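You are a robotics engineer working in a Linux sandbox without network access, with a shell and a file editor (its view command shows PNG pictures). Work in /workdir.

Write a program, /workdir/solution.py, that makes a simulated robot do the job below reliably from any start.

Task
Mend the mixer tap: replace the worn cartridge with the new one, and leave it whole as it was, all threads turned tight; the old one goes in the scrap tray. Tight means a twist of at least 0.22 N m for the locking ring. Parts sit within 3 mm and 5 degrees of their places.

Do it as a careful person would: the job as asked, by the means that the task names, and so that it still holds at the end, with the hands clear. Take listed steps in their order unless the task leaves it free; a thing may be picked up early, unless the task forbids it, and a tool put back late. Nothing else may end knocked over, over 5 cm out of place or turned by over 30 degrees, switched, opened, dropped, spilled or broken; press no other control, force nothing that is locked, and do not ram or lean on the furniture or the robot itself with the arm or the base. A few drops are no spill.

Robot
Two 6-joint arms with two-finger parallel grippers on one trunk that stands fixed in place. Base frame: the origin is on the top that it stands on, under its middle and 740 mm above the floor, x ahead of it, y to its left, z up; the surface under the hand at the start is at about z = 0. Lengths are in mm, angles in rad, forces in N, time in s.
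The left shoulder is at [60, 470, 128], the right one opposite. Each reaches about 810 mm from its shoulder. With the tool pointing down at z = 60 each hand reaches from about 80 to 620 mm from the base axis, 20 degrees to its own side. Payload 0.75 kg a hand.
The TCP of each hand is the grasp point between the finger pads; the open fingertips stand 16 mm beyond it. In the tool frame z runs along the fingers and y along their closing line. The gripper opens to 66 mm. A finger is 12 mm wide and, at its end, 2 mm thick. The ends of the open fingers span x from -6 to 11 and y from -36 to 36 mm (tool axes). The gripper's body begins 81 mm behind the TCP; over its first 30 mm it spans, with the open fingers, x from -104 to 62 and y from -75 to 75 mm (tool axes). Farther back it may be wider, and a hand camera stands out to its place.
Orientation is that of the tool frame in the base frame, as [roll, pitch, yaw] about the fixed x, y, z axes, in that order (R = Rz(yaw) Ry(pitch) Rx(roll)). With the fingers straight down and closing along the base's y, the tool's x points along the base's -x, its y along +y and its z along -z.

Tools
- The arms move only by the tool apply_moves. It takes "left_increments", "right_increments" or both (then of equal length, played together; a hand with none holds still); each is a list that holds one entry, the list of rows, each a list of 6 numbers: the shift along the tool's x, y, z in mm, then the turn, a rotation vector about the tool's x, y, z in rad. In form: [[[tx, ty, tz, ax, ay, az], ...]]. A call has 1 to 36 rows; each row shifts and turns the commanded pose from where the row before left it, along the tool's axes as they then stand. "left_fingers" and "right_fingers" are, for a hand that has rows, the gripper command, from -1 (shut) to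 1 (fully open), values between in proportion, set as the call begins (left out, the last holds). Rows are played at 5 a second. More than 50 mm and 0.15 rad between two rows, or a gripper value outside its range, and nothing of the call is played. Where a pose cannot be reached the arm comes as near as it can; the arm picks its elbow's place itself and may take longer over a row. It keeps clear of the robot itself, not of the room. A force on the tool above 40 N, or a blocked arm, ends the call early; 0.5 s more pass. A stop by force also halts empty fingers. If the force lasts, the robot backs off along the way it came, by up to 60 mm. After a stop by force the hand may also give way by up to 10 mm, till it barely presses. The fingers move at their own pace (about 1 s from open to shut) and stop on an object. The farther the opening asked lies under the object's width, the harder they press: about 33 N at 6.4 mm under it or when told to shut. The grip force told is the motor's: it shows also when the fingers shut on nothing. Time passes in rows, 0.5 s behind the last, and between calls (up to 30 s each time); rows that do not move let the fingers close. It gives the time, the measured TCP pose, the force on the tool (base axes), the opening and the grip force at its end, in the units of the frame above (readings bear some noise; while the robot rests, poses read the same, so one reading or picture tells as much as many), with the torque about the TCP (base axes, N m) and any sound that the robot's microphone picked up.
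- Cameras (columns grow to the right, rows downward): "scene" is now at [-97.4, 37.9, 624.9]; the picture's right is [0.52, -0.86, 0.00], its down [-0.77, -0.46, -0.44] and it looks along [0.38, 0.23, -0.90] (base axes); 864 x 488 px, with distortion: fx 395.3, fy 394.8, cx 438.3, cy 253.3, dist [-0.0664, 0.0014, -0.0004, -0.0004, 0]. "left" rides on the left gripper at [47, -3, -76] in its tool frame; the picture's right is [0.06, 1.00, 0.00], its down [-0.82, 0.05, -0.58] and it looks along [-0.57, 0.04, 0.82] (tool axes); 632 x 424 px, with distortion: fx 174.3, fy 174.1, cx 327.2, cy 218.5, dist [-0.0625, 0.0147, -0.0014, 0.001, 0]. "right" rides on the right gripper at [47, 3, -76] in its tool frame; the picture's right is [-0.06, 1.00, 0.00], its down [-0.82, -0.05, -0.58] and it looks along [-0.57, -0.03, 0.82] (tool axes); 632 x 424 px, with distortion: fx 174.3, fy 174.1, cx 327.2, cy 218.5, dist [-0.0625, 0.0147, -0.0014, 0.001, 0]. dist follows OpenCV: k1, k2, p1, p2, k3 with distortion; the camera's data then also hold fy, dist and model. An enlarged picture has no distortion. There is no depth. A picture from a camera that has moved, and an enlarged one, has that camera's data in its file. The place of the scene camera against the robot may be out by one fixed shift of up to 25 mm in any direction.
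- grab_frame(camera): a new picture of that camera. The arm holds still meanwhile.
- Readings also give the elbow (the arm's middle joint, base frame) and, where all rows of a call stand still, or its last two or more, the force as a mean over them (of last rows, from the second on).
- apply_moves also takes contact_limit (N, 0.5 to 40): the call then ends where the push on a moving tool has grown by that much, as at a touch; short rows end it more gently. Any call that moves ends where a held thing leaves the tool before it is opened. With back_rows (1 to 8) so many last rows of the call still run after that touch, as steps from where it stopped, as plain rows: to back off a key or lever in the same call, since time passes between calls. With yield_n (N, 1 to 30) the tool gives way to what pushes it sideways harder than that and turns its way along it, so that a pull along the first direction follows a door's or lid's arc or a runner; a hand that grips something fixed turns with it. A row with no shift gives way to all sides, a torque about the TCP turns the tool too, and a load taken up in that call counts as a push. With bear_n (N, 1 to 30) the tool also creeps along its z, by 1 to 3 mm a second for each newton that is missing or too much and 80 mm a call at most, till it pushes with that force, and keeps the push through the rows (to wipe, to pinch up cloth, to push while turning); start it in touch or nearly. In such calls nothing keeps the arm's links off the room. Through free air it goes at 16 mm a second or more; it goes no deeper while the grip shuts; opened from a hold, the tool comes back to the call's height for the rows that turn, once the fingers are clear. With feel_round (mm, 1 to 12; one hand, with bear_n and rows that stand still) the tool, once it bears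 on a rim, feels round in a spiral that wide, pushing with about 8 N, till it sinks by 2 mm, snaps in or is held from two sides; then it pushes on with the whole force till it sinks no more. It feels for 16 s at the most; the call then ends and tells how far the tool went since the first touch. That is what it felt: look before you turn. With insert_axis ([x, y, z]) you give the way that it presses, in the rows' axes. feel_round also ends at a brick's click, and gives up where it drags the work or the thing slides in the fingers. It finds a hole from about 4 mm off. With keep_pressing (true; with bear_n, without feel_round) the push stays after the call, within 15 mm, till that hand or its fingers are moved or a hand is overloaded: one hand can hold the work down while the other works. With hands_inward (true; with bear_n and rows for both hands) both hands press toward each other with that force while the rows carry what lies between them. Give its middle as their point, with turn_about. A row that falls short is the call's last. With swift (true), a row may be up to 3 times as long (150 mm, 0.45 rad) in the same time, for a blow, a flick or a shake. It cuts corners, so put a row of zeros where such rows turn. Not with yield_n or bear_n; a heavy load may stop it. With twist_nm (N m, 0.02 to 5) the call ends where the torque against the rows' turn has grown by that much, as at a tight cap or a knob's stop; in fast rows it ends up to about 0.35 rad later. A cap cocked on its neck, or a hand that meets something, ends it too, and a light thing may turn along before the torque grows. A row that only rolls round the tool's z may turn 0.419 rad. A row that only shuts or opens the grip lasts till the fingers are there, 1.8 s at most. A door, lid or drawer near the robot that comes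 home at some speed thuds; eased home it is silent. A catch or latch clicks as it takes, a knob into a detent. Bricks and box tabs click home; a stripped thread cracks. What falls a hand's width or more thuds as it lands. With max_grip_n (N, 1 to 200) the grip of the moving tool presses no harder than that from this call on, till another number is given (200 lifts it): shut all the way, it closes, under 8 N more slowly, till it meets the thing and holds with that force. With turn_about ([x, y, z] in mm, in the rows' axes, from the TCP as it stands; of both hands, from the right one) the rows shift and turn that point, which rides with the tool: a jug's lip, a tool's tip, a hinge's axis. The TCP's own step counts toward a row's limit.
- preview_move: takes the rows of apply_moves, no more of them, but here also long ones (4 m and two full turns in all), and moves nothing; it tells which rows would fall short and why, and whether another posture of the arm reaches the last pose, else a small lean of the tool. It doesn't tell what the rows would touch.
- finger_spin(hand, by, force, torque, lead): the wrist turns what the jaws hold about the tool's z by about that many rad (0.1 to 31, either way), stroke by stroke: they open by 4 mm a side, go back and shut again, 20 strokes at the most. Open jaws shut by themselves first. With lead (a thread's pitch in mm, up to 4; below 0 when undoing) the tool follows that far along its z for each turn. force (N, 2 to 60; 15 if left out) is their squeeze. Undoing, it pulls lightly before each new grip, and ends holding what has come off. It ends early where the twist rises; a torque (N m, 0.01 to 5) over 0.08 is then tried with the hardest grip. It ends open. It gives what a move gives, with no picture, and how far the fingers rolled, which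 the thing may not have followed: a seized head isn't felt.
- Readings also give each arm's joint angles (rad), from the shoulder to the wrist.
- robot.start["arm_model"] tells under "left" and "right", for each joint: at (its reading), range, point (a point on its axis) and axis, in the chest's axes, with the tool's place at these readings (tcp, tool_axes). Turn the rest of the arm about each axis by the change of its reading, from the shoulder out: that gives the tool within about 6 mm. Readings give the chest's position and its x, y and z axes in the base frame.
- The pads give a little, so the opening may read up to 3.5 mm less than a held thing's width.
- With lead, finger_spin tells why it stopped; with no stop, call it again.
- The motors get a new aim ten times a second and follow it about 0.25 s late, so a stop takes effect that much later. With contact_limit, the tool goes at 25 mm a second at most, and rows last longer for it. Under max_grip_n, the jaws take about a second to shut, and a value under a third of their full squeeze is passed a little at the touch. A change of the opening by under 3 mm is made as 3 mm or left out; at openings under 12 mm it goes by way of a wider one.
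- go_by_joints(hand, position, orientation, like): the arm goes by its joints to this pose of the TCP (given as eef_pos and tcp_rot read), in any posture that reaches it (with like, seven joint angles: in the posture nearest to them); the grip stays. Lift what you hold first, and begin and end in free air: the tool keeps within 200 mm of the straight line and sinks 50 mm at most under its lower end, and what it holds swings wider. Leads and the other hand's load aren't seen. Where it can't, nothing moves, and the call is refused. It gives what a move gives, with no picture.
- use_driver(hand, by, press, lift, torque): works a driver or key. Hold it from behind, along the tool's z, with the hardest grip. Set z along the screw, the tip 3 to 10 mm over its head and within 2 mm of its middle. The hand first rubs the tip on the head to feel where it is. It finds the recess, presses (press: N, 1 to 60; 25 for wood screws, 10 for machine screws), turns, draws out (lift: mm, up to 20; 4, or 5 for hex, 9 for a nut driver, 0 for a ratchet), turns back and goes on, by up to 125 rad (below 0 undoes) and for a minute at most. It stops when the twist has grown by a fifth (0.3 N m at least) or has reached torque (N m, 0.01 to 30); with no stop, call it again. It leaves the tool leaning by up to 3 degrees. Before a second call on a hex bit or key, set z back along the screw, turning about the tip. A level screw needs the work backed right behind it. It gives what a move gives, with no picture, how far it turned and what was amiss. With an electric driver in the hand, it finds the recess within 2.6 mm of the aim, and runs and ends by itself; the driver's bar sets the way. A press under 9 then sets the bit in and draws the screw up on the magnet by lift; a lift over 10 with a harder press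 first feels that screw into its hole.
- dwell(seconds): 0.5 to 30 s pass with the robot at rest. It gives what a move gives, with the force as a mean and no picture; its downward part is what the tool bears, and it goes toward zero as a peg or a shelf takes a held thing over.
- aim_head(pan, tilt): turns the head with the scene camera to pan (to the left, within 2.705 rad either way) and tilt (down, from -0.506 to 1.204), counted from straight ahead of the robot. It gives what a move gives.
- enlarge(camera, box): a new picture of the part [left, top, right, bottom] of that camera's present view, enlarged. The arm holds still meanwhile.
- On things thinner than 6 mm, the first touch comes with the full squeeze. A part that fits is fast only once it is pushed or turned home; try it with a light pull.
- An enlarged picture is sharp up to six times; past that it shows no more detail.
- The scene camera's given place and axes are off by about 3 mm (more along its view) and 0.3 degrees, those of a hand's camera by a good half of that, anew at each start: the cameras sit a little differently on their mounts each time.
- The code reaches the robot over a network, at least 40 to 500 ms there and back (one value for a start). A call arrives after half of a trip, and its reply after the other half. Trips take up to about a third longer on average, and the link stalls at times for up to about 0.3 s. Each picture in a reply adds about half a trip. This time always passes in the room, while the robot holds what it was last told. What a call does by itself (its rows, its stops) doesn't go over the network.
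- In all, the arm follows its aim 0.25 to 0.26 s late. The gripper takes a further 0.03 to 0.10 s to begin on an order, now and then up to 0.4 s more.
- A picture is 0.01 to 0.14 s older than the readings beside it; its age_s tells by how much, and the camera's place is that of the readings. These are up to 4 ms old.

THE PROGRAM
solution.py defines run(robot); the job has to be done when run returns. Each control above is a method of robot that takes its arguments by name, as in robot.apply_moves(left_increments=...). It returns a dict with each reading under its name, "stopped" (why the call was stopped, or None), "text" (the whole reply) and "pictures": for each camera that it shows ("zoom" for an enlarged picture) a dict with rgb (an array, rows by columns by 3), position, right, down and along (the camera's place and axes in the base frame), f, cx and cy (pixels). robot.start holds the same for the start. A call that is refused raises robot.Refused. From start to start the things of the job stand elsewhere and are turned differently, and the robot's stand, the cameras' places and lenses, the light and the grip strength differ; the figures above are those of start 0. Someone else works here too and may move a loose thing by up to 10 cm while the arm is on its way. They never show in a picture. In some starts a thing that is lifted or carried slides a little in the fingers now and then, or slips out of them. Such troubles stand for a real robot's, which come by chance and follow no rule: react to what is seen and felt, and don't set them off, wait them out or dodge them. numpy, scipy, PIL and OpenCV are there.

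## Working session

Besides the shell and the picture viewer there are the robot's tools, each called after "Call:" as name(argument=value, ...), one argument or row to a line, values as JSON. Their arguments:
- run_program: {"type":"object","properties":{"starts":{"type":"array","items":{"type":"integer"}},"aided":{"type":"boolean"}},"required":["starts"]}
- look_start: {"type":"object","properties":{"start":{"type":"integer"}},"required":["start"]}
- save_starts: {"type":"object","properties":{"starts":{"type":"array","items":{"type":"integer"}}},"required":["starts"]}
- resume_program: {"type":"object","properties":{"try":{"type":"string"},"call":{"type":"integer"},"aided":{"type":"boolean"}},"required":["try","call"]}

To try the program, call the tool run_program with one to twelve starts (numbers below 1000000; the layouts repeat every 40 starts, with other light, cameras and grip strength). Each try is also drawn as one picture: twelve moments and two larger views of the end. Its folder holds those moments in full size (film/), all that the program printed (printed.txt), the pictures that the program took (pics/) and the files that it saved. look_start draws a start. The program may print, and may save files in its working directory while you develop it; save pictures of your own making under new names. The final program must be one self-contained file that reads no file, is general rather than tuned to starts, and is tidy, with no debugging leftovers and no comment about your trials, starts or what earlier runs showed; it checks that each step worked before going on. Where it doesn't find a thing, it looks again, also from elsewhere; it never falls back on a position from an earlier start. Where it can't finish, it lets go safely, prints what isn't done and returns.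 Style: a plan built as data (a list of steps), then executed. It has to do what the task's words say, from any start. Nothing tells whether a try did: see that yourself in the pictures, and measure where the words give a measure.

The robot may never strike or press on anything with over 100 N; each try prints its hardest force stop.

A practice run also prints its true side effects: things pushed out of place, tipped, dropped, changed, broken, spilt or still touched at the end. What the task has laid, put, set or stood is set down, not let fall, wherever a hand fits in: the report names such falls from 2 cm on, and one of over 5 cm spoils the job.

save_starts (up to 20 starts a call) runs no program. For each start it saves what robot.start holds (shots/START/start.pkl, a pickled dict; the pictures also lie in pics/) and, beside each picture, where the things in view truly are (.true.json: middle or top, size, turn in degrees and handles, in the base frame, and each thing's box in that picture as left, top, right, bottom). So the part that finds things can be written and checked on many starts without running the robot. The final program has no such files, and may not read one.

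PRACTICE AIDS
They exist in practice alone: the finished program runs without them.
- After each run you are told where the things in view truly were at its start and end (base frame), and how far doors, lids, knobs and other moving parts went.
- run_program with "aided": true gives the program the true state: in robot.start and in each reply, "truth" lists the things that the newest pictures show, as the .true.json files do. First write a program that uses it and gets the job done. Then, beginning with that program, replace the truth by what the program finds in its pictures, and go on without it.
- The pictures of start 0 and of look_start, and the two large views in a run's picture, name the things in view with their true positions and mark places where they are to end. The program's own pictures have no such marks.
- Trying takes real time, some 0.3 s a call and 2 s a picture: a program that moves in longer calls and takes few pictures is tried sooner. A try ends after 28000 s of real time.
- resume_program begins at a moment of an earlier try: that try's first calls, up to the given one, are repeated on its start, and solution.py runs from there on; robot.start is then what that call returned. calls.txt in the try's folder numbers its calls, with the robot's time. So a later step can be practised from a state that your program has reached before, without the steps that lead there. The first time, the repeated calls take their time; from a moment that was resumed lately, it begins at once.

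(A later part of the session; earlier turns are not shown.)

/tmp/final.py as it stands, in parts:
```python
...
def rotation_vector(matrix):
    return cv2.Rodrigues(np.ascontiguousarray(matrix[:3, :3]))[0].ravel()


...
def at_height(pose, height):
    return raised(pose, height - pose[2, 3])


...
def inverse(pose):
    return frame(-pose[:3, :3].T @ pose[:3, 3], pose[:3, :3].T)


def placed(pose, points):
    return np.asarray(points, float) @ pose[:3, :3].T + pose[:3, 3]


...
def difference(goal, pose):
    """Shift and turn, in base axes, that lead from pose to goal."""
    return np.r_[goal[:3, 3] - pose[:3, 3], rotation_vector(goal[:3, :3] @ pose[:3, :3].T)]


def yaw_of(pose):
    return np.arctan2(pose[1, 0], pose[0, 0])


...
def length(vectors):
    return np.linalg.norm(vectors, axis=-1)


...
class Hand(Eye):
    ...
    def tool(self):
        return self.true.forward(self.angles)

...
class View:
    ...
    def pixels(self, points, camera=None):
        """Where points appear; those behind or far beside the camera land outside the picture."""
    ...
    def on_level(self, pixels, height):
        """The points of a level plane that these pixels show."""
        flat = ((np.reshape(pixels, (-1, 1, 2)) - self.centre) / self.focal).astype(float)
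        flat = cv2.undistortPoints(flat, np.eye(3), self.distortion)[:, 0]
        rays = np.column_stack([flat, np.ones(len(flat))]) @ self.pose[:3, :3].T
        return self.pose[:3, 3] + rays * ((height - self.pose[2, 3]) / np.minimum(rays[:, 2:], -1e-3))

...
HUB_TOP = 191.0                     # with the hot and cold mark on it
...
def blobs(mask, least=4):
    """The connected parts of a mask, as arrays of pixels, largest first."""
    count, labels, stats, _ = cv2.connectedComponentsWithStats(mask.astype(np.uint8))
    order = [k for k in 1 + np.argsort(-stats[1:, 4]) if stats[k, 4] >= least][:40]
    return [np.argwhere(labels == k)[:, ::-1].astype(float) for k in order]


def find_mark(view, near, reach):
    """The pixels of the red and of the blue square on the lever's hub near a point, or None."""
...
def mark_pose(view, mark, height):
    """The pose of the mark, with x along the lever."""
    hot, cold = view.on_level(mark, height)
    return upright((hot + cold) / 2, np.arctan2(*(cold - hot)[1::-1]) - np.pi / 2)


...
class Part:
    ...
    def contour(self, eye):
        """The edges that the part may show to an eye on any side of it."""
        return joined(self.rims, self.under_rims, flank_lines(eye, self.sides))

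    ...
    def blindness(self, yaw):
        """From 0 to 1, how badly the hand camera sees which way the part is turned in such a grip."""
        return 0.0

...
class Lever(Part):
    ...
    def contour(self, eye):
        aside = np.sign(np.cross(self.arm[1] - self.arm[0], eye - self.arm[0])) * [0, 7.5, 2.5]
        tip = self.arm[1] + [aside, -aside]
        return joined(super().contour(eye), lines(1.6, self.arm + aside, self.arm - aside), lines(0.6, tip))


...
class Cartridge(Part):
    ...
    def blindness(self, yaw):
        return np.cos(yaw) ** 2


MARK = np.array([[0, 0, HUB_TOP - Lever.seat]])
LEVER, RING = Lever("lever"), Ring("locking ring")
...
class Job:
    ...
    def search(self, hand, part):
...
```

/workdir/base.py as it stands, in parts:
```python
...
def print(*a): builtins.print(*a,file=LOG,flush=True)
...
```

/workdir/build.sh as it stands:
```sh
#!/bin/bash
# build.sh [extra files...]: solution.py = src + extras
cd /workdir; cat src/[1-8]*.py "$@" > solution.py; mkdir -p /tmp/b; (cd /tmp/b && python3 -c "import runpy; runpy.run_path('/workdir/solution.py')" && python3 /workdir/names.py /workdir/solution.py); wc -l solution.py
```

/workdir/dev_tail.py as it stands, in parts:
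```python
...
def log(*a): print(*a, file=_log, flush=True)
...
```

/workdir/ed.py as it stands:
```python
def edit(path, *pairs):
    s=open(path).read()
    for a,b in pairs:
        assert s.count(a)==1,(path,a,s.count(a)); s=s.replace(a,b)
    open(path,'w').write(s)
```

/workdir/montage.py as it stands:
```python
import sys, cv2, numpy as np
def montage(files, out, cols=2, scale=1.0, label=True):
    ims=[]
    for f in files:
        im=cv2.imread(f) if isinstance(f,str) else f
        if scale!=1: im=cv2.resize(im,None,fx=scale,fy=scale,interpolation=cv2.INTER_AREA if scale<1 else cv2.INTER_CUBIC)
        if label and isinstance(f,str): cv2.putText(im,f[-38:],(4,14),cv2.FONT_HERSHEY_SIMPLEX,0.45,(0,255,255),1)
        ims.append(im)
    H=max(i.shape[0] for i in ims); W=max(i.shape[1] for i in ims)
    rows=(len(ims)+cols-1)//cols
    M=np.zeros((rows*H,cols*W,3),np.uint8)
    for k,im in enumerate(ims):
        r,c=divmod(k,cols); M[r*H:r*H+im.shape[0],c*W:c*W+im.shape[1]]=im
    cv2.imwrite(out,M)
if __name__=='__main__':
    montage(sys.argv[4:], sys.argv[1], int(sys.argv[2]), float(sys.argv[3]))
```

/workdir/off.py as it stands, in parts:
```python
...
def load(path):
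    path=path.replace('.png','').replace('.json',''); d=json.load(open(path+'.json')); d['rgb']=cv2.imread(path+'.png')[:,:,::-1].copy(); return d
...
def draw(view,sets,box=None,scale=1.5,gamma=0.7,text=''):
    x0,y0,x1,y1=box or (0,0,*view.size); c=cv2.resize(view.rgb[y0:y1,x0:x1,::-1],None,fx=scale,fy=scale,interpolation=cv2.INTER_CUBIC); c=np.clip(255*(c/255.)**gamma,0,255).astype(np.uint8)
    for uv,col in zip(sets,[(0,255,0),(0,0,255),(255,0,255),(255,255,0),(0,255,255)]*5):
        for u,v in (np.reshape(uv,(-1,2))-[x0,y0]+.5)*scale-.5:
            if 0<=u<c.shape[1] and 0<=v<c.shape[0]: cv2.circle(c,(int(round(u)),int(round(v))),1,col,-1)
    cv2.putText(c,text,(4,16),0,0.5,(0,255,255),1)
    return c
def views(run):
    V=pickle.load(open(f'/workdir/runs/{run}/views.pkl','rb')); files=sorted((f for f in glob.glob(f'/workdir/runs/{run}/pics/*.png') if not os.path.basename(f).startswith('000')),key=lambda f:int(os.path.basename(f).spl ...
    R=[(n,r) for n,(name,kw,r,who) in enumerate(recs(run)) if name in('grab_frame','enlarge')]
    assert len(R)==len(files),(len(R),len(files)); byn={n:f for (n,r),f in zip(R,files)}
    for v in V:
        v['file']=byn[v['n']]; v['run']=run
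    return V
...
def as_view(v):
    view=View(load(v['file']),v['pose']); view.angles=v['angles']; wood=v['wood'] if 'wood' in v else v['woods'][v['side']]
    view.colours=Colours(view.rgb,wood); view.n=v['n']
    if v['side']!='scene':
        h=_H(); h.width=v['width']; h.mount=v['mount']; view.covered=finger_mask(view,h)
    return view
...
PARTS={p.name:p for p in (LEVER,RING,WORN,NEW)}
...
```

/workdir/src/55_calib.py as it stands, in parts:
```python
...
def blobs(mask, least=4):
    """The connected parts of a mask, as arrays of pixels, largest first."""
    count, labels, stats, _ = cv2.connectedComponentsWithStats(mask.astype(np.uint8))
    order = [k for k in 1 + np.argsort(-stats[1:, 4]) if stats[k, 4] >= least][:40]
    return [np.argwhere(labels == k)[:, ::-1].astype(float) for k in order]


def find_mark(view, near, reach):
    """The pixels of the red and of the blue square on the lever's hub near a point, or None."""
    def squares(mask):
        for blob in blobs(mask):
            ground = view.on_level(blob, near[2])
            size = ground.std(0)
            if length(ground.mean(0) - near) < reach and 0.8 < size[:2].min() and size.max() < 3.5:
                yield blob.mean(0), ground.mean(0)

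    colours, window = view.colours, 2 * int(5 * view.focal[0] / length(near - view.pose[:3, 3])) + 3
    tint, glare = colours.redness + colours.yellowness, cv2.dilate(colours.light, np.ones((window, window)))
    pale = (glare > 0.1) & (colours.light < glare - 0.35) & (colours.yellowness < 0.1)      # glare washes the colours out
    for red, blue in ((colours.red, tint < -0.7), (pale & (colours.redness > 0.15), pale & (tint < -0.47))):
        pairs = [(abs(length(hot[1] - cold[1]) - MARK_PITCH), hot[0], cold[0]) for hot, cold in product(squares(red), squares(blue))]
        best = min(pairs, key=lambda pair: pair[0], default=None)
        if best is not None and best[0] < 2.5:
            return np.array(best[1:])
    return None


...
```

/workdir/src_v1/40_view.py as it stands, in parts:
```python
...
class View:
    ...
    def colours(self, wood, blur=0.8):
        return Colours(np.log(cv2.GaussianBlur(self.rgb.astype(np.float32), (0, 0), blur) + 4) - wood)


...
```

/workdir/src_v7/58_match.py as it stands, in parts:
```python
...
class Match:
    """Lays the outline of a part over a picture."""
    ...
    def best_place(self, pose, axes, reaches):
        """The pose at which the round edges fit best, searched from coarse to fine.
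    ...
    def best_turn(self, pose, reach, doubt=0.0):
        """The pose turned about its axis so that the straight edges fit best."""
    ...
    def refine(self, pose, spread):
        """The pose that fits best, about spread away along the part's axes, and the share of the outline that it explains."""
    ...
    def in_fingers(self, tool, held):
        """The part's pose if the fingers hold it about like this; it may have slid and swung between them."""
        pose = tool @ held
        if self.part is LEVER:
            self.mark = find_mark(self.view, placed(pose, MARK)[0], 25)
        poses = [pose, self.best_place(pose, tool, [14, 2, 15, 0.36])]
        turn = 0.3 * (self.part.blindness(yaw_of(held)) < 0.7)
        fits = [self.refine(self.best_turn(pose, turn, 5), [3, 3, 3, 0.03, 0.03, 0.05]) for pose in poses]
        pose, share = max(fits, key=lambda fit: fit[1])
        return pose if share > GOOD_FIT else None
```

```bash
cd /workdir; cat > t3.py <<'EOF'
from off import *
run='038_start218'; V={v['n']:v for v in views(run)}; M={m['n']:m for m in pickle.load(open(f'runs/{run}/matches.pkl','rb'))}
v=V[422]; view=as_view(v); m=M[422]; tool,held=m['args']; pose=tool@held
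mk=find_mark(view,placed(pose,MARK)[0],25); print(mk, view.pixels(placed(pose,[[0,-2.65,36],[0,2.65,36]])))
c=view.colours; tint=c.redness+c.yellowness
for name,mask in (('red',c.red),('blue',tint<-0.7)):
    for blob in blobs(mask):
        g=view.on_level(blob,placed(pose,MARK)[0,2])
        if length(g.mean(0)-placed(pose,MARK)[0])<25: print(name,len(blob),blob.mean(0),g.std(0))
a=draw(view,[mk],None,1,1.0); b=draw(view,[np.argwhere(c.red)[::7,::-1],np.argwhere(tint<-0.7)[::7,::-1]],None,1,1.0)
cv2.imwrite('v/a.png',np.hstack([a,b]))
EOF
python3 t3.py
```

```text
[[327.08 283.62]
 [297.88 275.44]] [[331.21 277.34]
 [297.96 275.96]]
red 371 [327.08 283.62] [0.98 1.17 0.  ]
blue 936 [297.88 275.44] [1.32 1.86 0.  ]
```

View /workdir/v/a.png

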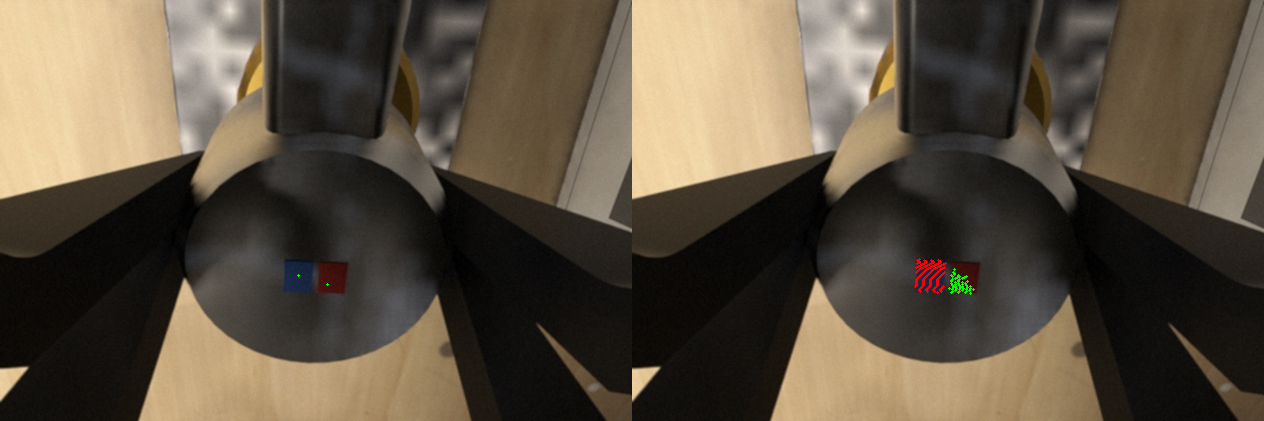

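```bash
cd /workdir; cat > /tmp/e.py <<'EOF'
import sys; sys.path.insert(0,'/workdir')
from ed import edit
edit('src/55_calib.py',("""    pale = (glare > 0.1) & (colours.light < glare - 0.35) & (colours.yellowness < 0.1)      # glare washes the colours out
    for red, blue in ((colours.red, tint < -0.7), (pale & (colours.redness > 0.15), pale & (tint < -0.47))):
""","""    redness = np.where(colours.yellowness < 0.1, colours.redness, 0)
    pale = (glare > 0.1) & (colours.light < glare - 0.35)       # glare washes the colours out
    for red, blue in ((redness > 0.35, tint < -0.7), (pale & (redness > 0.15), pale & (tint < -0.47))):
"""),("    count, labels, stats, _ = cv2.connectedComponentsWithStats","    _, labels, stats, _ = cv2.connectedComponentsWithStats"))
edit('src/58_match.py',("""        poses = [pose, self.best_place(pose, tool, [14, 2, 15, 0.36])]
        turn = 0.3 * (self.part.blindness(yaw_of(held)) < 0.7)
        fits = [self.refine(self.best_turn(pose, turn, 5), [3, 3, 3, 0.03, 0.03, 0.05]) for pose in poses]
""","""        turn = 0.3 * (self.part.blindness(yaw_of(held)) < 0.7)
        guesses = [self.best_turn(guess, turn, 5) for guess in (pose, self.best_place(pose, tool, [14, 2, 15, 0.36]))]
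        fits = [self.refine(guess, [3, 3, 3, 0.03, 0.03, 0.05]) for guess in guesses + [pose]]
"""))
EOF
python3 /tmp/e.py; cat > t3.py <<'EOF'
from off import *
_r0=Match.refine
def _r(self,*a):
    p,s=_r0(self,*a); self.share=max(getattr(self,'share',0),s); return p,s
Match.refine=_r
rows=[]
for d in sorted(d for r in sys.argv[1:] for d in glob.glob('runs/%s_*'%r)):
    run=os.path.basename(d); V={v['n']:v for v in views(run)}
    if not os.path.exists(d+'/matches.pkl'): continue
    for m in pickle.load(open(d+'/matches.pkl','rb')):
        if m['kind']=='fallen' or m['part']!='lever' and m['kind']!='in_fingers': continue
        M=Match(as_view(V[m['n']]),PARTS[m['part']]); M.share=0; p=getattr(M,m['kind'])(*m['args'])
        e=None if p is None or m['pose'] is None else inverse(m['pose'])@p
        turn=0 if e is None else np.degrees(rotation_vector(e)); shift=0 if e is None else length(e[:3,3])
        rows.append((m['share'],M.share))
        if (p is None)!=(m['pose'] is None) or abs(M.share-m['share'])>0.06 or length(np.atleast_1d(turn))>1.5 or shift>0.7:
            print(run,m['n'],m['part'],m['who'][-40:],'%.2f -> %.2f'%(m['share'],M.share),p is not None,np.round(turn,1),round(float(shift),1),flush=True)
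print(len(rows),np.mean(rows,0))
EOF
(timeout 560 python3 t3.py 035 036 > /tmp/o1.txt 2>&1 &  timeout 560 python3 t3.py 037 038 > /tmp/o2.txt 2>&1; wait); cat /tmp/o1.txt /tmp/o2.txt
```

```text
288 [0.88 0.88]
037_start211 69 lever remove/take_off/check_hold 0.56 -> 0.95 True 0 0.0
037_start211 71 lever remove/take_off/check_hold 0.95 -> 0.96 True [-0.1  0.1  1.9] 0.1
038_start218 66 lever remove/take_off/check_hold 0.55 -> 0.96 True 0 0.0
038_start218 68 lever remove/take_off/check_hold 0.88 -> 0.91 True [-0.1  0.6  1.7] 0.6
038_start218 422 lever fit_lever/bring_over/carry/check_hold 0.59 -> 0.94 True [-0.3  1.2 13.1] 1.3
273 [0.91 0.92]
```

```bash
cd /workdir; cat > t3.py <<'EOF'
from off import *
errs=[]
for d in sorted(d for r in sys.argv[1:] for d in glob.glob('runs/%s_*'%r)):
    run=os.path.basename(d); V=views(run)
    v=[v for v in V if v['who'].startswith('find_tap')][-1]; nxt=[w for w in V if w['n']>v['n']][0]; view=as_view(v); hub=placed(v['tap'],[0,0,HUB_TOP])
    mark=find_mark(view,hub,70); had=length((nxt['tap']-v['tap'])[:2,3])>1e-6
    e=None if mark is None else difference(at_height(mark_pose(view,mark,HUB_TOP),0),nxt['tap'])
    oks=[]
    for w in [w for w in V if w['who'].startswith('calibrate') and w['side']!='scene'][1:]:
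        vw=as_view(w); m=find_mark(vw,placed(V[-1]['tap'],[0,0,HUB_TOP]),55); oks.append(int(m is not None))
    if mark is None or not had or np.abs(e).max()>0.1 or not all(oks): print(run,had,e,oks)
print('done')
EOF
timeout 560 python3 t3.py 035 036 037 038; ./build.sh dev_tail.py dev_fall.py
```

```text
done
2315 solution.py
```

Call:
run_program(
  starts=[224,225,226,227,240,241,242,243],
)

```text
start 224: the program ran to its end; ended at 507 s after 252 calls; force stops 0; side effects: none; picture: runs/039_start224/film.png
truly, at the start (base frame, mm): new cartridge middle [123.0, 109.0, 34.0], turned 38.0 degrees; locking ring middle [220.0, 20.0, 141.0], turned -90.0 degrees; tap lever middle [220.0, 58.0, 177.0], turned -90.0 degrees; tray top [212.0, 316.0, 4.0], turned -83.0 degrees; scrap tray middle [212.0, 316.0, 13.0], turned -83.0 degrees; leaflet middle [465.0, 127.0, 133.0], turned -93.0 degrees
truly, at the end (base frame, mm): new cartridge middle [123.0, 109.0, 34.0], turned 38.0 degrees; locking ring middle [220.0, 20.0, 141.0], turned -90.0 degrees; tap lever middle [195.0, 20.0, 55.0], turned -112.0 degrees; worn cartridge middle [220.0, 20.0, 146.0], turned -90.0 degrees; tray top [212.0, 316.0, 4.0], turned -83.0 degrees; scrap tray middle [212.0, 316.0, 13.0], turned -83.0 degrees; leaflet middle [465.0, 127.0, 133.0], turned -93.0 degrees
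Trouble: the lever slipped out.
Trouble: the lever has fallen where it cannot be seen or reached.
Trouble: the lever has fallen where it cannot be seen or reached.
Trouble: the lever has fallen where it cannot be seen or reached.
Not done: pull the lever off and put it aside; unscrew the locking ring and put it aside; pull the worn cartridge out and put it in the scrap tray; put the new cartridge in; screw the locking ring tight; push the lever on; take the hands away.
calls 252 clock 507.1 real 397 MB 367

start 225: the program ran to its end; ended at 520 s after 451 calls; force stops 0; side effects: none; picture: runs/039_start225/film.png
truly, at the start (base frame, mm): new cartridge middle [209.0, 85.0, 34.0], turned -120.0 degrees; locking ring middle [80.0, 180.0, 141.0], turned 90.0 degrees; tap lever middle [80.0, 142.0, 177.0], turned 90.0 degrees; tray top [293.0, -45.0, 4.0], turned 112.0 degrees; shelf stud box middle [290.0, -470.0, 14.0], turned 8.0 degrees
truly, at the end (base frame, mm): locking ring middle [80.0, 180.0, 141.0], turned 8.0 degrees; tap lever middle [80.0, 142.0, 177.0], turned 90.0 degrees; worn cartridge middle [289.0, -44.0, 38.0], turned 117.0 degrees; tray top [293.0, -45.0, 4.0], turned 112.0 degrees; shelf stud box middle [290.0, -470.0, 14.0], turned 8.0 degrees
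The tap is mended.
calls 451 clock 520.2 real 424 MB 233

start 226: the program ran to its end; ended at 593 s after 476 calls; force stops 0; side effects: none; picture: runs/039_start226/film.png
truly, at the start (base frame, mm): new cartridge middle [195.0, 53.0, 34.0], turned 161.0 degrees; locking ring middle [80.0, 180.0, 141.0], turned 90.0 degrees; tap lever middle [80.0, 142.0, 177.0], turned 90.0 degrees; tray top [90.0, -126.0, 4.0], turned -6.0 degrees; shelf stud box middle [290.0, -470.0, 14.0], turned 8.0 degrees
truly, at the end (base frame, mm): new cartridge middle [81.0, 180.0, 146.0], turned 90.0 degrees; locking ring middle [80.0, 180.0, 141.0], turned 14.0 degrees; tap lever middle [80.0, 142.0, 177.0], turned 90.0 degrees; worn cartridge middle [102.0, -139.0, 38.0], turned 108.0 degrees; tray top [90.0, -126.0, 4.0], turned -6.0 degrees; shelf stud box middle [290.0, -470.0, 14.0], turned 8.0 degrees
The tap is mended.
calls 476 clock 592.5 real 461 MB 236

start 227: the program ran to its end; ended at 576 s after 453 calls; force stops 1, the hardest at 40 N; side effects: none; picture: runs/039_start227/film.png
truly, at the start (base frame, mm): new cartridge middle [226.0, 27.0, 34.0], turned 134.0 degrees; locking ring middle [320.0, 20.0, 141.0], turned -90.0 degrees; tap lever middle [320.0, 58.0, 177.0], turned -90.0 degrees; tray top [399.0, 281.0, 4.0], turned -105.0 degrees; scrap tray middle [399.0, 281.0, 13.0], turned -105.0 degrees; leaflet middle [621.0, 168.0, 133.0], turned -82.0 degrees
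truly, at the end (base frame, mm): locking ring middle [320.0, 20.0, 141.0], turned 11.0 degrees; tap lever middle [320.0, 58.0, 177.0], turned -90.0 degrees; worn cartridge middle [420.0, 287.0, 38.0], turned -73.0 degrees; tray top [399.0, 281.0, 4.0], turned -105.0 degrees; scrap tray middle [399.0, 281.0, 13.0], turned -105.0 degrees; shelf stud box middle [110.0, 670.0, 14.0], turned -172.0 degrees
Trouble: the locking ring slipped out.
The tap is mended.
calls 453 clock 575.7 real 464 MB 233

start 240: the program ran to its end; ended at 477 s after 399 calls; force stops 0; side effects: none; picture: runs/039_start240/film.png
truly, at the start (base frame, mm): new cartridge middle [401.0, 157.0, 34.0], turned 57.0 degrees; locking ring middle [320.0, 20.0, 141.0], turned -90.0 degrees; tap lever middle [320.0, 58.0, 177.0], turned -90.0 degrees; tray top [227.0, 398.0, 4.0], turned -119.0 degrees; scrap tray middle [227.0, 398.0, 13.0], turned -119.0 degrees; leaflet middle [577.0, 167.0, 133.0], turned -85.0 degrees
truly, at the end (base frame, mm): new cartridge middle [321.0, 21.0, 146.0], turned -90.0 degrees; locking ring middle [320.0, 20.0, 141.0], turned 148.0 degrees; tap lever middle [320.0, 58.0, 177.0], turned -90.0 degrees; worn cartridge middle [228.0, 415.0, 38.0], turned -38.0 degrees; tray top [227.0, 398.0, 4.0], turned -119.0 degrees; scrap tray middle [227.0, 398.0, 13.0], turned -119.0 degrees; shelf stud box middle [110.0, 670.0, 14.0], turned -172.0 degrees
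The tap is mended.
calls 399 clock 476.9 real 389 MB 237

start 241: the program ran to its end; ended at 534 s after 474 calls; force stops 0; side effects: none; picture: runs/039_start241/film.png
truly, at the start (base frame, mm): new cartridge middle [260.0, -45.0, 34.0], turned 20.0 degrees; locking ring middle [130.0, 130.0, 141.0], turned 90.0 degrees; tap lever middle [130.0, 92.0, 177.0], turned 90.0 degrees; tray top [115.0, -262.0, 4.0], turned 89.0 degrees; scrap tray middle [115.0, -262.0, 13.0], turned 89.0 degrees
truly, at the end (base frame, mm): new cartridge middle [130.0, 130.0, 146.0], turned 90.0 degrees; locking ring middle [130.0, 130.0, 141.0], turned 12.0 degrees; tap lever middle [130.0, 92.0, 177.0], turned 90.0 degrees; worn cartridge middle [123.0, -271.0, 38.0], turned -173.0 degrees; tray top [115.0, -262.0, 4.0], turned 89.0 degrees; shelf stud box middle [340.0, -520.0, 14.0], turned 8.0 degrees; scrap tray middle [115.0, -262.0, 13.0], turned 89.0 degrees
The tap is mended.
calls 474 clock 533.8 real 435 MB 233

start 242: the program ran to its end; ended at 607 s after 426 calls; force stops 0; side effects: none; picture: runs/039_start242/film.png
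truly, at the start (base frame, mm): new cartridge middle [186.0, 109.0, 34.0], turned -157.0 degrees; locking ring middle [320.0, 20.0, 141.0], turned -90.0 degrees; tap lever middle [320.0, 58.0, 177.0], turned -90.0 degrees; tray top [257.0, 315.0, 4.0], turned 1.0 degrees; scrap tray middle [257.0, 315.0, 13.0], turned 1.0 degrees; leaflet middle [578.0, 78.0, 133.0], turned -77.0 degrees
truly, at the end (base frame, mm): new cartridge middle [319.0, 20.0, 146.0], turned -91.0 degrees; locking ring middle [320.0, 20.0, 141.0], turned 166.0 degrees; tap lever middle [320.0, 58.0, 177.0], turned -90.0 degrees; worn cartridge middle [250.0, 329.0, 38.0], turned 13.0 degrees; tray top [257.0, 315.0, 4.0], turned 1.0 degrees; scrap tray middle [257.0, 315.0, 13.0], turned 1.0 degrees; shelf stud box middle [110.0, 670.0, 14.0], turned -172.0 degrees
The tap is mended.
calls 426 clock 606.4 real 476 MB 233

start 243: the program ran to its end; ended at 519 s after 440 calls; force stops 0; side effects: none; picture: runs/039_start243/film.png
truly, at the start (base frame, mm): new cartridge middle [165.0, 53.0, 34.0], turned -118.0 degrees; locking ring middle [320.0, 20.0, 141.0], turned -90.0 degrees; tap lever middle [320.0, 58.0, 177.0], turned -90.0 degrees; tray top [161.0, 272.0, 4.0], turned 89.0 degrees; scrap tray middle [161.0, 272.0, 13.0], turned 89.0 degrees; leaflet middle [552.0, 92.0, 133.0], turned -72.0 degrees
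truly, at the end (base frame, mm): new cartridge middle [320.0, 20.0, 146.0], turned -90.0 degrees; locking ring middle [320.0, 20.0, 141.0], turned -154.0 degrees; tap lever middle [320.0, 58.0, 177.0], turned -90.0 degrees; worn cartridge middle [169.0, 281.0, 38.0], turned -84.0 degrees; tray top [161.0, 272.0, 4.0], turned 89.0 degrees; scrap tray middle [161.0, 272.0, 13.0], turned 89.0 degrees; shelf stud box middle [110.0, 670.0, 14.0], turned -172.0 degrees
The tap is mended.
calls 440 clock 519.0 real 416 MB 233
```

```bash
cd /workdir; grep -h "TROUBLE\|SEEN\|GRIP\|LIKELY\|left the tool" runs/039_start224/log.txt | cut -c1-200; grep -B12 -m1 "TROUBLE" runs/039_start224/log.txt | cut -c1-180; ls runs/039_start224/pics | head -60 | tr '\n' ' '
```

```text
  60   79.8 l remove/put_aside/carry/travel/follow         p  136.0  146.2  229.2 tilt14.3 q6-0.48 F  0.1  2.9  -2.0 tw-0.00 w  0.0 stopped in row 9 (left hand): the held thing left the tool; the comm
  61        TROUBLE remove/put_aside/carry/travel/follow/feel_hold: the lever slipped out
  70 LIKELY lever [201.   2.  58.] TRUE [0. 0. 0.] None
  83 SEEN3 left lever near [201.   2.  58.] score 0.38 at [213. -15.  60.] tilt 95 low 36.4 err [205.  28.  57.] TRUE [0. 0. 0.] None (7 s)
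  83 NO GRIP [213. -15.  60.] most 4.0 (0.3 s)
 100 SEEN3 right lever near [201.   2.  58.] score 0.39 at [211. -28.  60.] tilt 89 low 37.9 err [204.  15.  53.] TRUE [0. 0. 0.] None (12 s)
 100 NO GRIP [211. -28.  60.] most 4.0 (0.2 s)
 100 LIKELY lever [136. 145.  18.] TRUE [0. 0. 0.] None
 113 SEEN3 left lever near [136. 145.  18.] score 0.36 at [129. 119.  34.] tilt 176 low -2.0 err [169. 114.  14.] TRUE [0. 0. 0.] None (8 s)
 113 NO GRIP [129. 119.  34.] most 4.0 (0.7 s)
 113 LIKELY lever [186. 174.  18.] TRUE [0. 0. 0.] None
 126 SEEN3 left lever near [186. 174.  18.] score 0.25 at [129. 116.   2.] tilt 10 low -1.9 err [165. 136.  18.] TRUE [0. 0. 0.] None (7 s)
 126        TROUBLE remove/stand_up: the lever has fallen where it cannot be seen or reached
 134 LIKELY lever [201.  -3.  58.] TRUE [0. 0. 0.] None
 147 SEEN3 left lever near [201.  -3.  58.] score 0.40 at [212. -16.  62.] tilt 94 low 38.3 err [204.  27.  58.] TRUE [0. 0. 0.] None (10 s)
 147 NO GRIP [212. -16.  62.] most 4.0 (0.3 s)
 162 SEEN3 right lever near [201.  -3.  58.] score 0.34 at [209. -29.  61.] tilt 92 low 38.9 err [201.  15.  61.] TRUE [0. 0. 0.] None (8 s)
 162 NO GRIP [209. -29.  61.] most 4.0 (0.2 s)
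 162 LIKELY lever [136. 145.  18.] TRUE [0. 0. 0.] None
 175 SEEN3 left lever near [136. 145.  18.] score 0.37 at [131. 119.  38.] tilt 179 low -2.5 err [164.  99.  16.] TRUE [0. 0. 0.] None (7 s)
 175 NO GRIP [131. 119.  38.] most 4.0 (0.7 s)
 175 LIKELY lever [186. 174.  18.] TRUE [0. 0. 0.] None
 188 SEEN3 left lever near [186. 174.  18.] score 0.23 at [129. 116.   2.] tilt 9 low -1.1 err [164. 139.  18.] TRUE [0. 0. 0.] None (8 s)
 188        TROUBLE remove/stand_up: the lever has fallen where it cannot be seen or reached
 196 LIKELY lever [205.  11.  58.] TRUE [0. 0. 0.] None
 209 SEEN3 left lever near [205.  11.  58.] score 0.36 at [204. -14.  56.] tilt 88 low 35.6 err [199.  30.  54.] TRUE [0. 0. 0.] None (8 s)
 209 NO GRIP [204. -14.  56.] most 4.0 (0.3 s)
 224 SEEN3 right lever near [205.  11.  58.] score 0.39 at [211. -27.  60.] tilt 91 low 38.8 err [205.  16.  55.] TRUE [0. 0. 0.] None (7 s)
 224 NO GRIP [211. -27.  60.] most 4.0 (0.2 s)
 224 LIKELY lever [136. 145.  18.] TRUE [0. 0. 0.] None
 237 SEEN3 left lever near [136. 145.  18.] score 0.37 at [130. 115.  39.] tilt 179 low -4.3 err [167. 107.  16.] TRUE [0. 0. 0.] None (7 s)
 237 NO GRIP [130. 115.  39.] most 4.0 (0.7 s)
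 237 LIKELY lever [186. 174.  18.] TRUE [0. 0. 0.] None
 250 SEEN3 left lever near [186. 174.  18.] score 0.23 at [130. 116.   3.] tilt 10 low -1.0 err [161. 144.  18.] TRUE [0. 0. 0.] None (9 s)
 250        TROUBLE remove/stand_up: the lever has fallen where it cannot be seen or reached
  46   61.8 l ff/pull_loose/grip_on_tap/grasp/settle/nudge p   -0.5   -0.3  178.5 tilt 0.3 q6-0.35 F -6.0 14.1  -4.7 tw 0.01 w 66.0  
  47   63.3 l ake_off/pull_loose/grip_on_tap/grasp/fingers p   -0.8    0.2  178.6 tilt 0.3 q6-0.35 F -3.4  8.0   0.7 tw-0.02 w 42.9  
  48   64.3 l remove/take_off/pull_loose/press             p   -0.8    0.2  178.7 tilt 0.3 q6-0.35 F -1.3  4.9  -8.0 tw 0.01 w 42.9  
  49   65.2 l remove/take_off/pull_loose/press             p   -1.7   -0.3  182.9 tilt 0.3 q6-0.35 F -0.8  3.9  -8.6 tw-0.02 w 42.9  heard: pop
  50   68.0 l remove/take_off/move/follow                  p   -1.4    0.1  213.0 tilt 0.3 q6-0.35 F -7.5 16.2  -8.5 tw 0.02 w 42.9  
  51        picture left remove/take_off/check_hold
  51        MATCH remove/take_off/check_hold lever share 1.00 at [225.9  23.7 180.5] off [-3.8  0.  -8.7] turn [ 0.5 14.   0.1] held [-3.2  0.2 32.5] (0.1 s)
  53        picture scene remove/put_aside/parking/survey
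  55        picture scene remove/put_aside/parking/survey
  57        picture scene remove/put_aside/parking/survey
  60   79.8 l remove/put_aside/carry/travel/follow         p  136.0  146.2  229.2 tilt14.3 q6-0.48 F  0.1  2.9  -2.0 tw-0.00 w  0.0 stopped in row 9 (left hand): the held thing lef
  61   80.8 l /carry/travel/follow/feel_hold/holds/fingers p  135.9  145.2  228.8 tilt14.1 q6-0.48 F  0.2 -6.1   4.1 tw-0.04 w  0.0  
  61        TROUBLE remove/put_aside/carry/travel/follow/feel_hold: the lever slipped out
000_left.json 000_left.png 000_right.json 000_right.png 000_scene.json 000_scene.png 002_scene.json 002_scene.png 004_scene.json 004_scene.png 006_scene.json 006_scene.png 007_zoom.json 007_zoom.png 012_scene.json 012_scene.png 014_scene.json 014_scene.png 016_scene.json 016_scene.png 019_left.json 019_left.png 020_zoom.json 020_zoom.png 023_zoom.json 023_zoom.png 026_zoom.json 026_zoom.png 029_zoom.json 029_zoom.png 030_left.json 030_left.png 031_zoom.json 031_zoom.png 035_zoom.json 035_zoom.png 060_zoom.json 060_zoom.png 062_scene.json 062_scene.png 064_scene.json 064_scene.png 066_scene.json 066_scene.png 077_scene.json 077_scene.png 079_scene.json 079_scene.png 081_scene.json 081_scene.png 087_zoom.json 087_zoom.png 091_zoom.json 091_zoom.png 096_zoom.json 096_zoom.png 100_right.json 100_right.png 107_zoom.json 107_zoom.png 
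```

View /workdir/runs/039_start224/film.png

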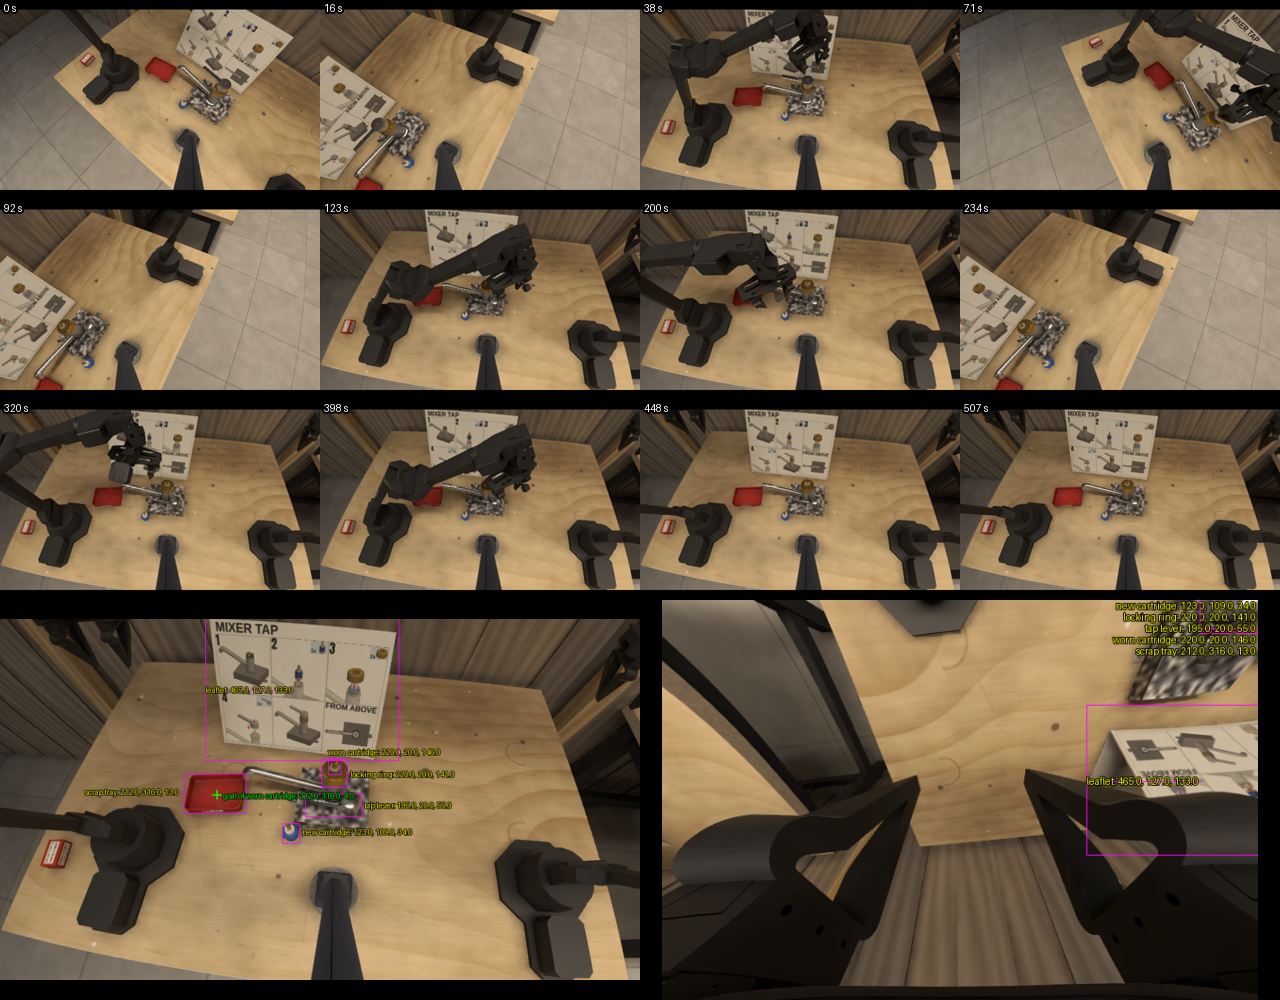

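```bash
cd /workdir; cat > t3.py <<'EOF'
from off import *
run='039_start224'; V={v['n']:v for v in views(run)}; M=[m for m in pickle.load(open(f'runs/{run}/matches.pkl','rb')) if m['kind']=='fallen'][0]
ims=[]
for n,_,_ in M['rec']:
    view=as_view(V[n]); pts=LEVER.contour((inverse(M['pose'])@view.pose)[:3,3])[0][::6]
    ims.append(draw(view,[view.pixels(placed(M['pose'],pts))],None,1,0.7,str(n)))
ims.append(draw(as_view(V[51]),[],None,1,0.7,'51'))
cv2.imwrite('v/a.png',np.vstack([np.hstack(ims[:2]),np.hstack(ims[2:])]))
print(inverse(V[51]['tap'])@M['pose'])
EOF
python3 t3.py
```

```text
[[  0.94  -0.06   0.35 -43.13]
 [ -0.35  -0.06   0.93  13.32]
 [ -0.04  -1.    -0.08  59.79]
 [  0.     0.     0.     1.  ]]
```

View /workdir/v/a.png

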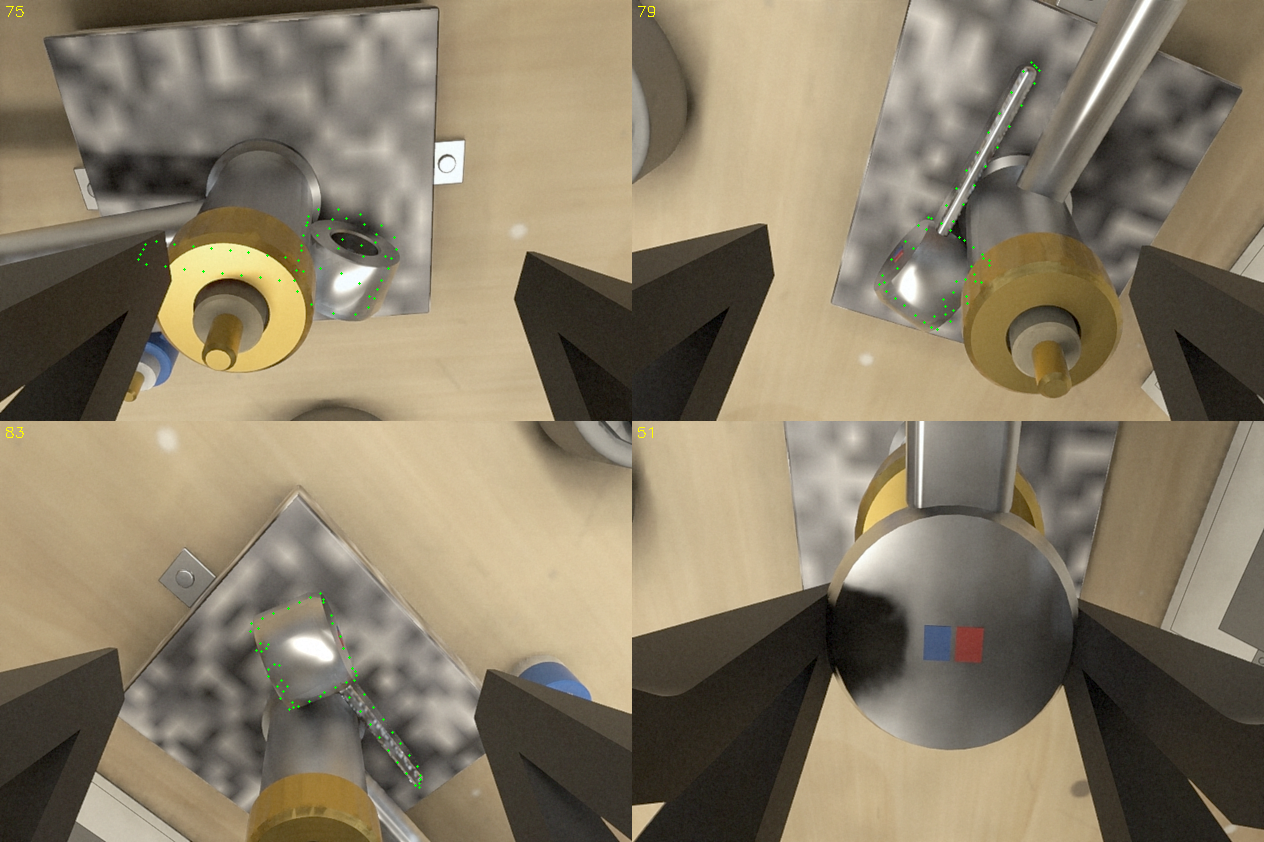

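```bash
cd /workdir; cat > sl.py <<'EOF'
import glob,re,sys,numpy as np
for d in sorted(d for r in sys.argv[1:] for d in glob.glob('runs/%s_*'%r)):
    out=[]
    for l in open(d+'/log.txt'):
        m=re.search(r'^ *(\d+) +MATCH (\S+)check_hold (.*) share.*off \[(.*?)\] turn \[(.*?)\] held \[(.*?)\]',l)
        if m and 'turn_over' not in l:
            off,turn=[np.array(m[k].split(),float) for k in (4,5)]
            if np.linalg.norm(off)>3.5 or np.linalg.norm(turn[:2])>4: out.append('   %s slide %s %s off %s turn %s held %s'%(m[1],m[2][-25:],m[3],off,turn,m[6]))
        if 'TROUBLE' in l and 'slipped' in l: out.append('   '+re.sub(' +',' ',l.strip()))
    if out: print(d[5:]); print('\n'.join(out))
EOF
python3 sl.py 033 034 035 036 037 038 039
```

```text
033_start122
   283 TROUBLE fit_ring/bring_over/carry/travel/follow/feel_hold: the locking ring slipped out
033_start178
   164 TROUBLE scrap_worn/fetch/take_off/move/follow/feel_hold: the worn cartridge slipped out
033_start200
   176 slide crap_worn/fetch/take_off/ worn cartridge off [2.5 0.6 3.8] turn [ 2.4 -4.5  0.6] held  3.  -1.5 62. 
033_start56
   393 slide t_lever/bring_over/carry/ lever off [-1.5  0.6 -4.4] turn [ 0.3  2.8 -0.4] held -1.6  0.1 27.8
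033_start95
   126 slide remove/put_aside/carry/ locking ring off [ 0.3  0.1 -3.9] turn [ 1.4 -3.2  0. ] held  0.9  0.4 25.6
   163 slide crap_worn/fetch/take_off/ worn cartridge off [-3.   0.3 -3. ] turn [-0.1  3.5 -0.2] held  3.1 -0.2 63.5
033_start96
   458 slide t_lever/bring_over/carry/ lever off [-0.7  0.1 -5.3] turn [ 0.   2.9 -0.1] held -1.1 -0.4 29. 
034_start20
   274 TROUBLE fit_new/bring_over/fetch/pick/move/follow/feel_hold: the new cartridge slipped out
034_start26
   441 slide t_lever/bring_over/carry/ lever off [-1.7 -0.3 -1.3] turn [-0.   4.2  0.2] held  0.9 -0.1 24. 
034_start27
   64 slide remove/put_aside/carry/ lever off [-0.8  0.1 -3.5] turn [-0.1  3.1  0.4] held -1.7  0.2 26.4
   371 TROUBLE fit_lever/bring_over/carry/travel/follow/feel_hold: the lever slipped out
035_start202
   65 slide remove/put_aside/carry/ lever off [-1.1  0.1 -3.2] turn [-0.1  4.8  0.1] held -1.2  0.3 27.1
   274 slide it_ring/bring_over/carry/ locking ring off [ 0.1  0.5 -2.8] turn [4.2 1.1 0. ] held -0.5  0.5 25.6
035_start203
   217 TROUBLE fit_new/bring_over/carry/travel/follow/feel_hold: the new cartridge slipped out
   420 slide fit_new/bring_over/carry/ new cartridge off [ 0.3  0.  -4.2] turn [ 0.4 -0.4  0.7] held -0.9  0.4 65.2
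   472 TROUBLE fit_ring/bring_over/carry/travel/follow/feel_hold: the locking ring slipped out
035_start205
   74 TROUBLE remove/put_aside/carry/travel/follow/feel_hold: the lever slipped out
   197 TROUBLE remove/stand_up/turn_over/move/follow/feel_hold: the lever slipped out
036_start207
   275 slide it_ring/bring_over/carry/ locking ring off [-0.7  0.5 -3.4] turn [2.8 0.8 0. ] held  0.6  0.  23. 
036_start62
   371 TROUBLE fit_lever/bring_over/fetch/pick/move/follow/feel_hold: the lever slipped out
036_start64
   120 TROUBLE remove/take_off/move/follow/feel_hold: the locking ring slipped out
036_start65
   396 TROUBLE fit_lever/bring_over/fetch/pick/move/follow/feel_hold: the lever slipped out
   445 TROUBLE fit_lever/bring_over/carry/travel/follow/feel_hold: the lever slipped out
038_start217
   388 slide t_lever/bring_over/carry/ lever off [-0.6 -0.  -3.6] turn [ 0.6 -0.   0.1] held -0.5  0.7 27.4
038_start219
   168 slide crap_worn/fetch/take_off/ worn cartridge off [ 3.  -0.7  1.1] turn [ 0.5 -5.5 -0. ] held  2.6 -0.3 62.1
038_start221
   71 slide remove/put_aside/carry/ lever off [-3.1  0.2 -8.4] turn [-0.   9.5 -0.1] held -4.  -0.1 32.4
038_start222
   183 TROUBLE scrap_worn/fetch/take_off/move/follow/feel_hold: the worn cartridge slipped out
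   330 slide it_ring/bring_over/carry/ locking ring off [-1.3 -3.  -2.1] turn [-0.1  0.5 -0. ] held -2.8 -0.  22.9
039_start224
   51 slide remove/take_off/ lever off [-3.8  0.  -8.7] turn [ 0.5 14.   0.1] held -3.2  0.2 32.5
   61 TROUBLE remove/put_aside/carry/travel/follow/feel_hold: the lever slipped out
039_start227
   116 TROUBLE remove/take_off/move/follow/feel_hold: the locking ring slipped out
039_start243
   59 slide remove/take_off/ lever off [-1.6  0.1 -2.9] turn [0.4 4.2 0.2] held -0.9  0.2 25.7
```

```bash
cd /workdir && ls && wc -l src/* && cat build.sh && ls runs | tail -20
```

```text
an1.py
an10.py
an11.py
an12.py
an13.py
an14.py
an15.py
an16.py
an17.py
an18.py
an19.py
an2.py
an20.py
an21.py
an22.py
an23.py
an24.py
an25.py
an26.py
an3.py
an4.py
an5.py
an6.py
an7.py
an8.py
an9.py
ba.py
ba2.py
base.py
build.sh
dev.py
dev_drop.py
dev_exp.py
dev_fall.py
dev_slip.py
dev_tail.py
dev_truth.py
ed.py
exp.py
fl.sh
g1.py
g2.py
g3.py
g4.py
lg.py
lib.py
model1.py
montage.py
names.py
off.py
pics
plot.py
rec.py
runs
sh1.py
shots
sl.py
solution.py
src
src_v1
src_v2
src_v3
src_v4
src_v5
src_v6
src_v7
start0
survey.py
t1.py
t2.py
t3.py
t4.py
t5.py
tw.py
v
    19 src/10_head.py
    94 src/20_poses.py
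   392 src/30_hand.py
   193 src/40_view.py
    80 src/50_models.py
   144 src/55_calib.py
   143 src/57_parts.py
   186 src/58_match.py
   101 src/59_fallen.py
   100 src/60_table.py
   696 src/70_job.py
    38 src/80_plan.py
  2186 total
#!/bin/bash
# build.sh [extra files...]: solution.py = src + extras
cd /workdir; cat src/[1-8]*.py "$@" > solution.py; mkdir -p /tmp/b; (cd /tmp/b && python3 -c "import runpy; runpy.run_path('/workdir/solution.py')" && python3 /workdir/names.py /workdir/solution.py); wc -l solution.py
037_start212
037_start213
037_start214
037_start215
038_start216
038_start217
038_start218
038_start219
038_start220
038_start221
038_start222
038_start223
039_start224
039_start225
039_start226
039_start227
039_start240
039_start241
039_start242
039_start243
```

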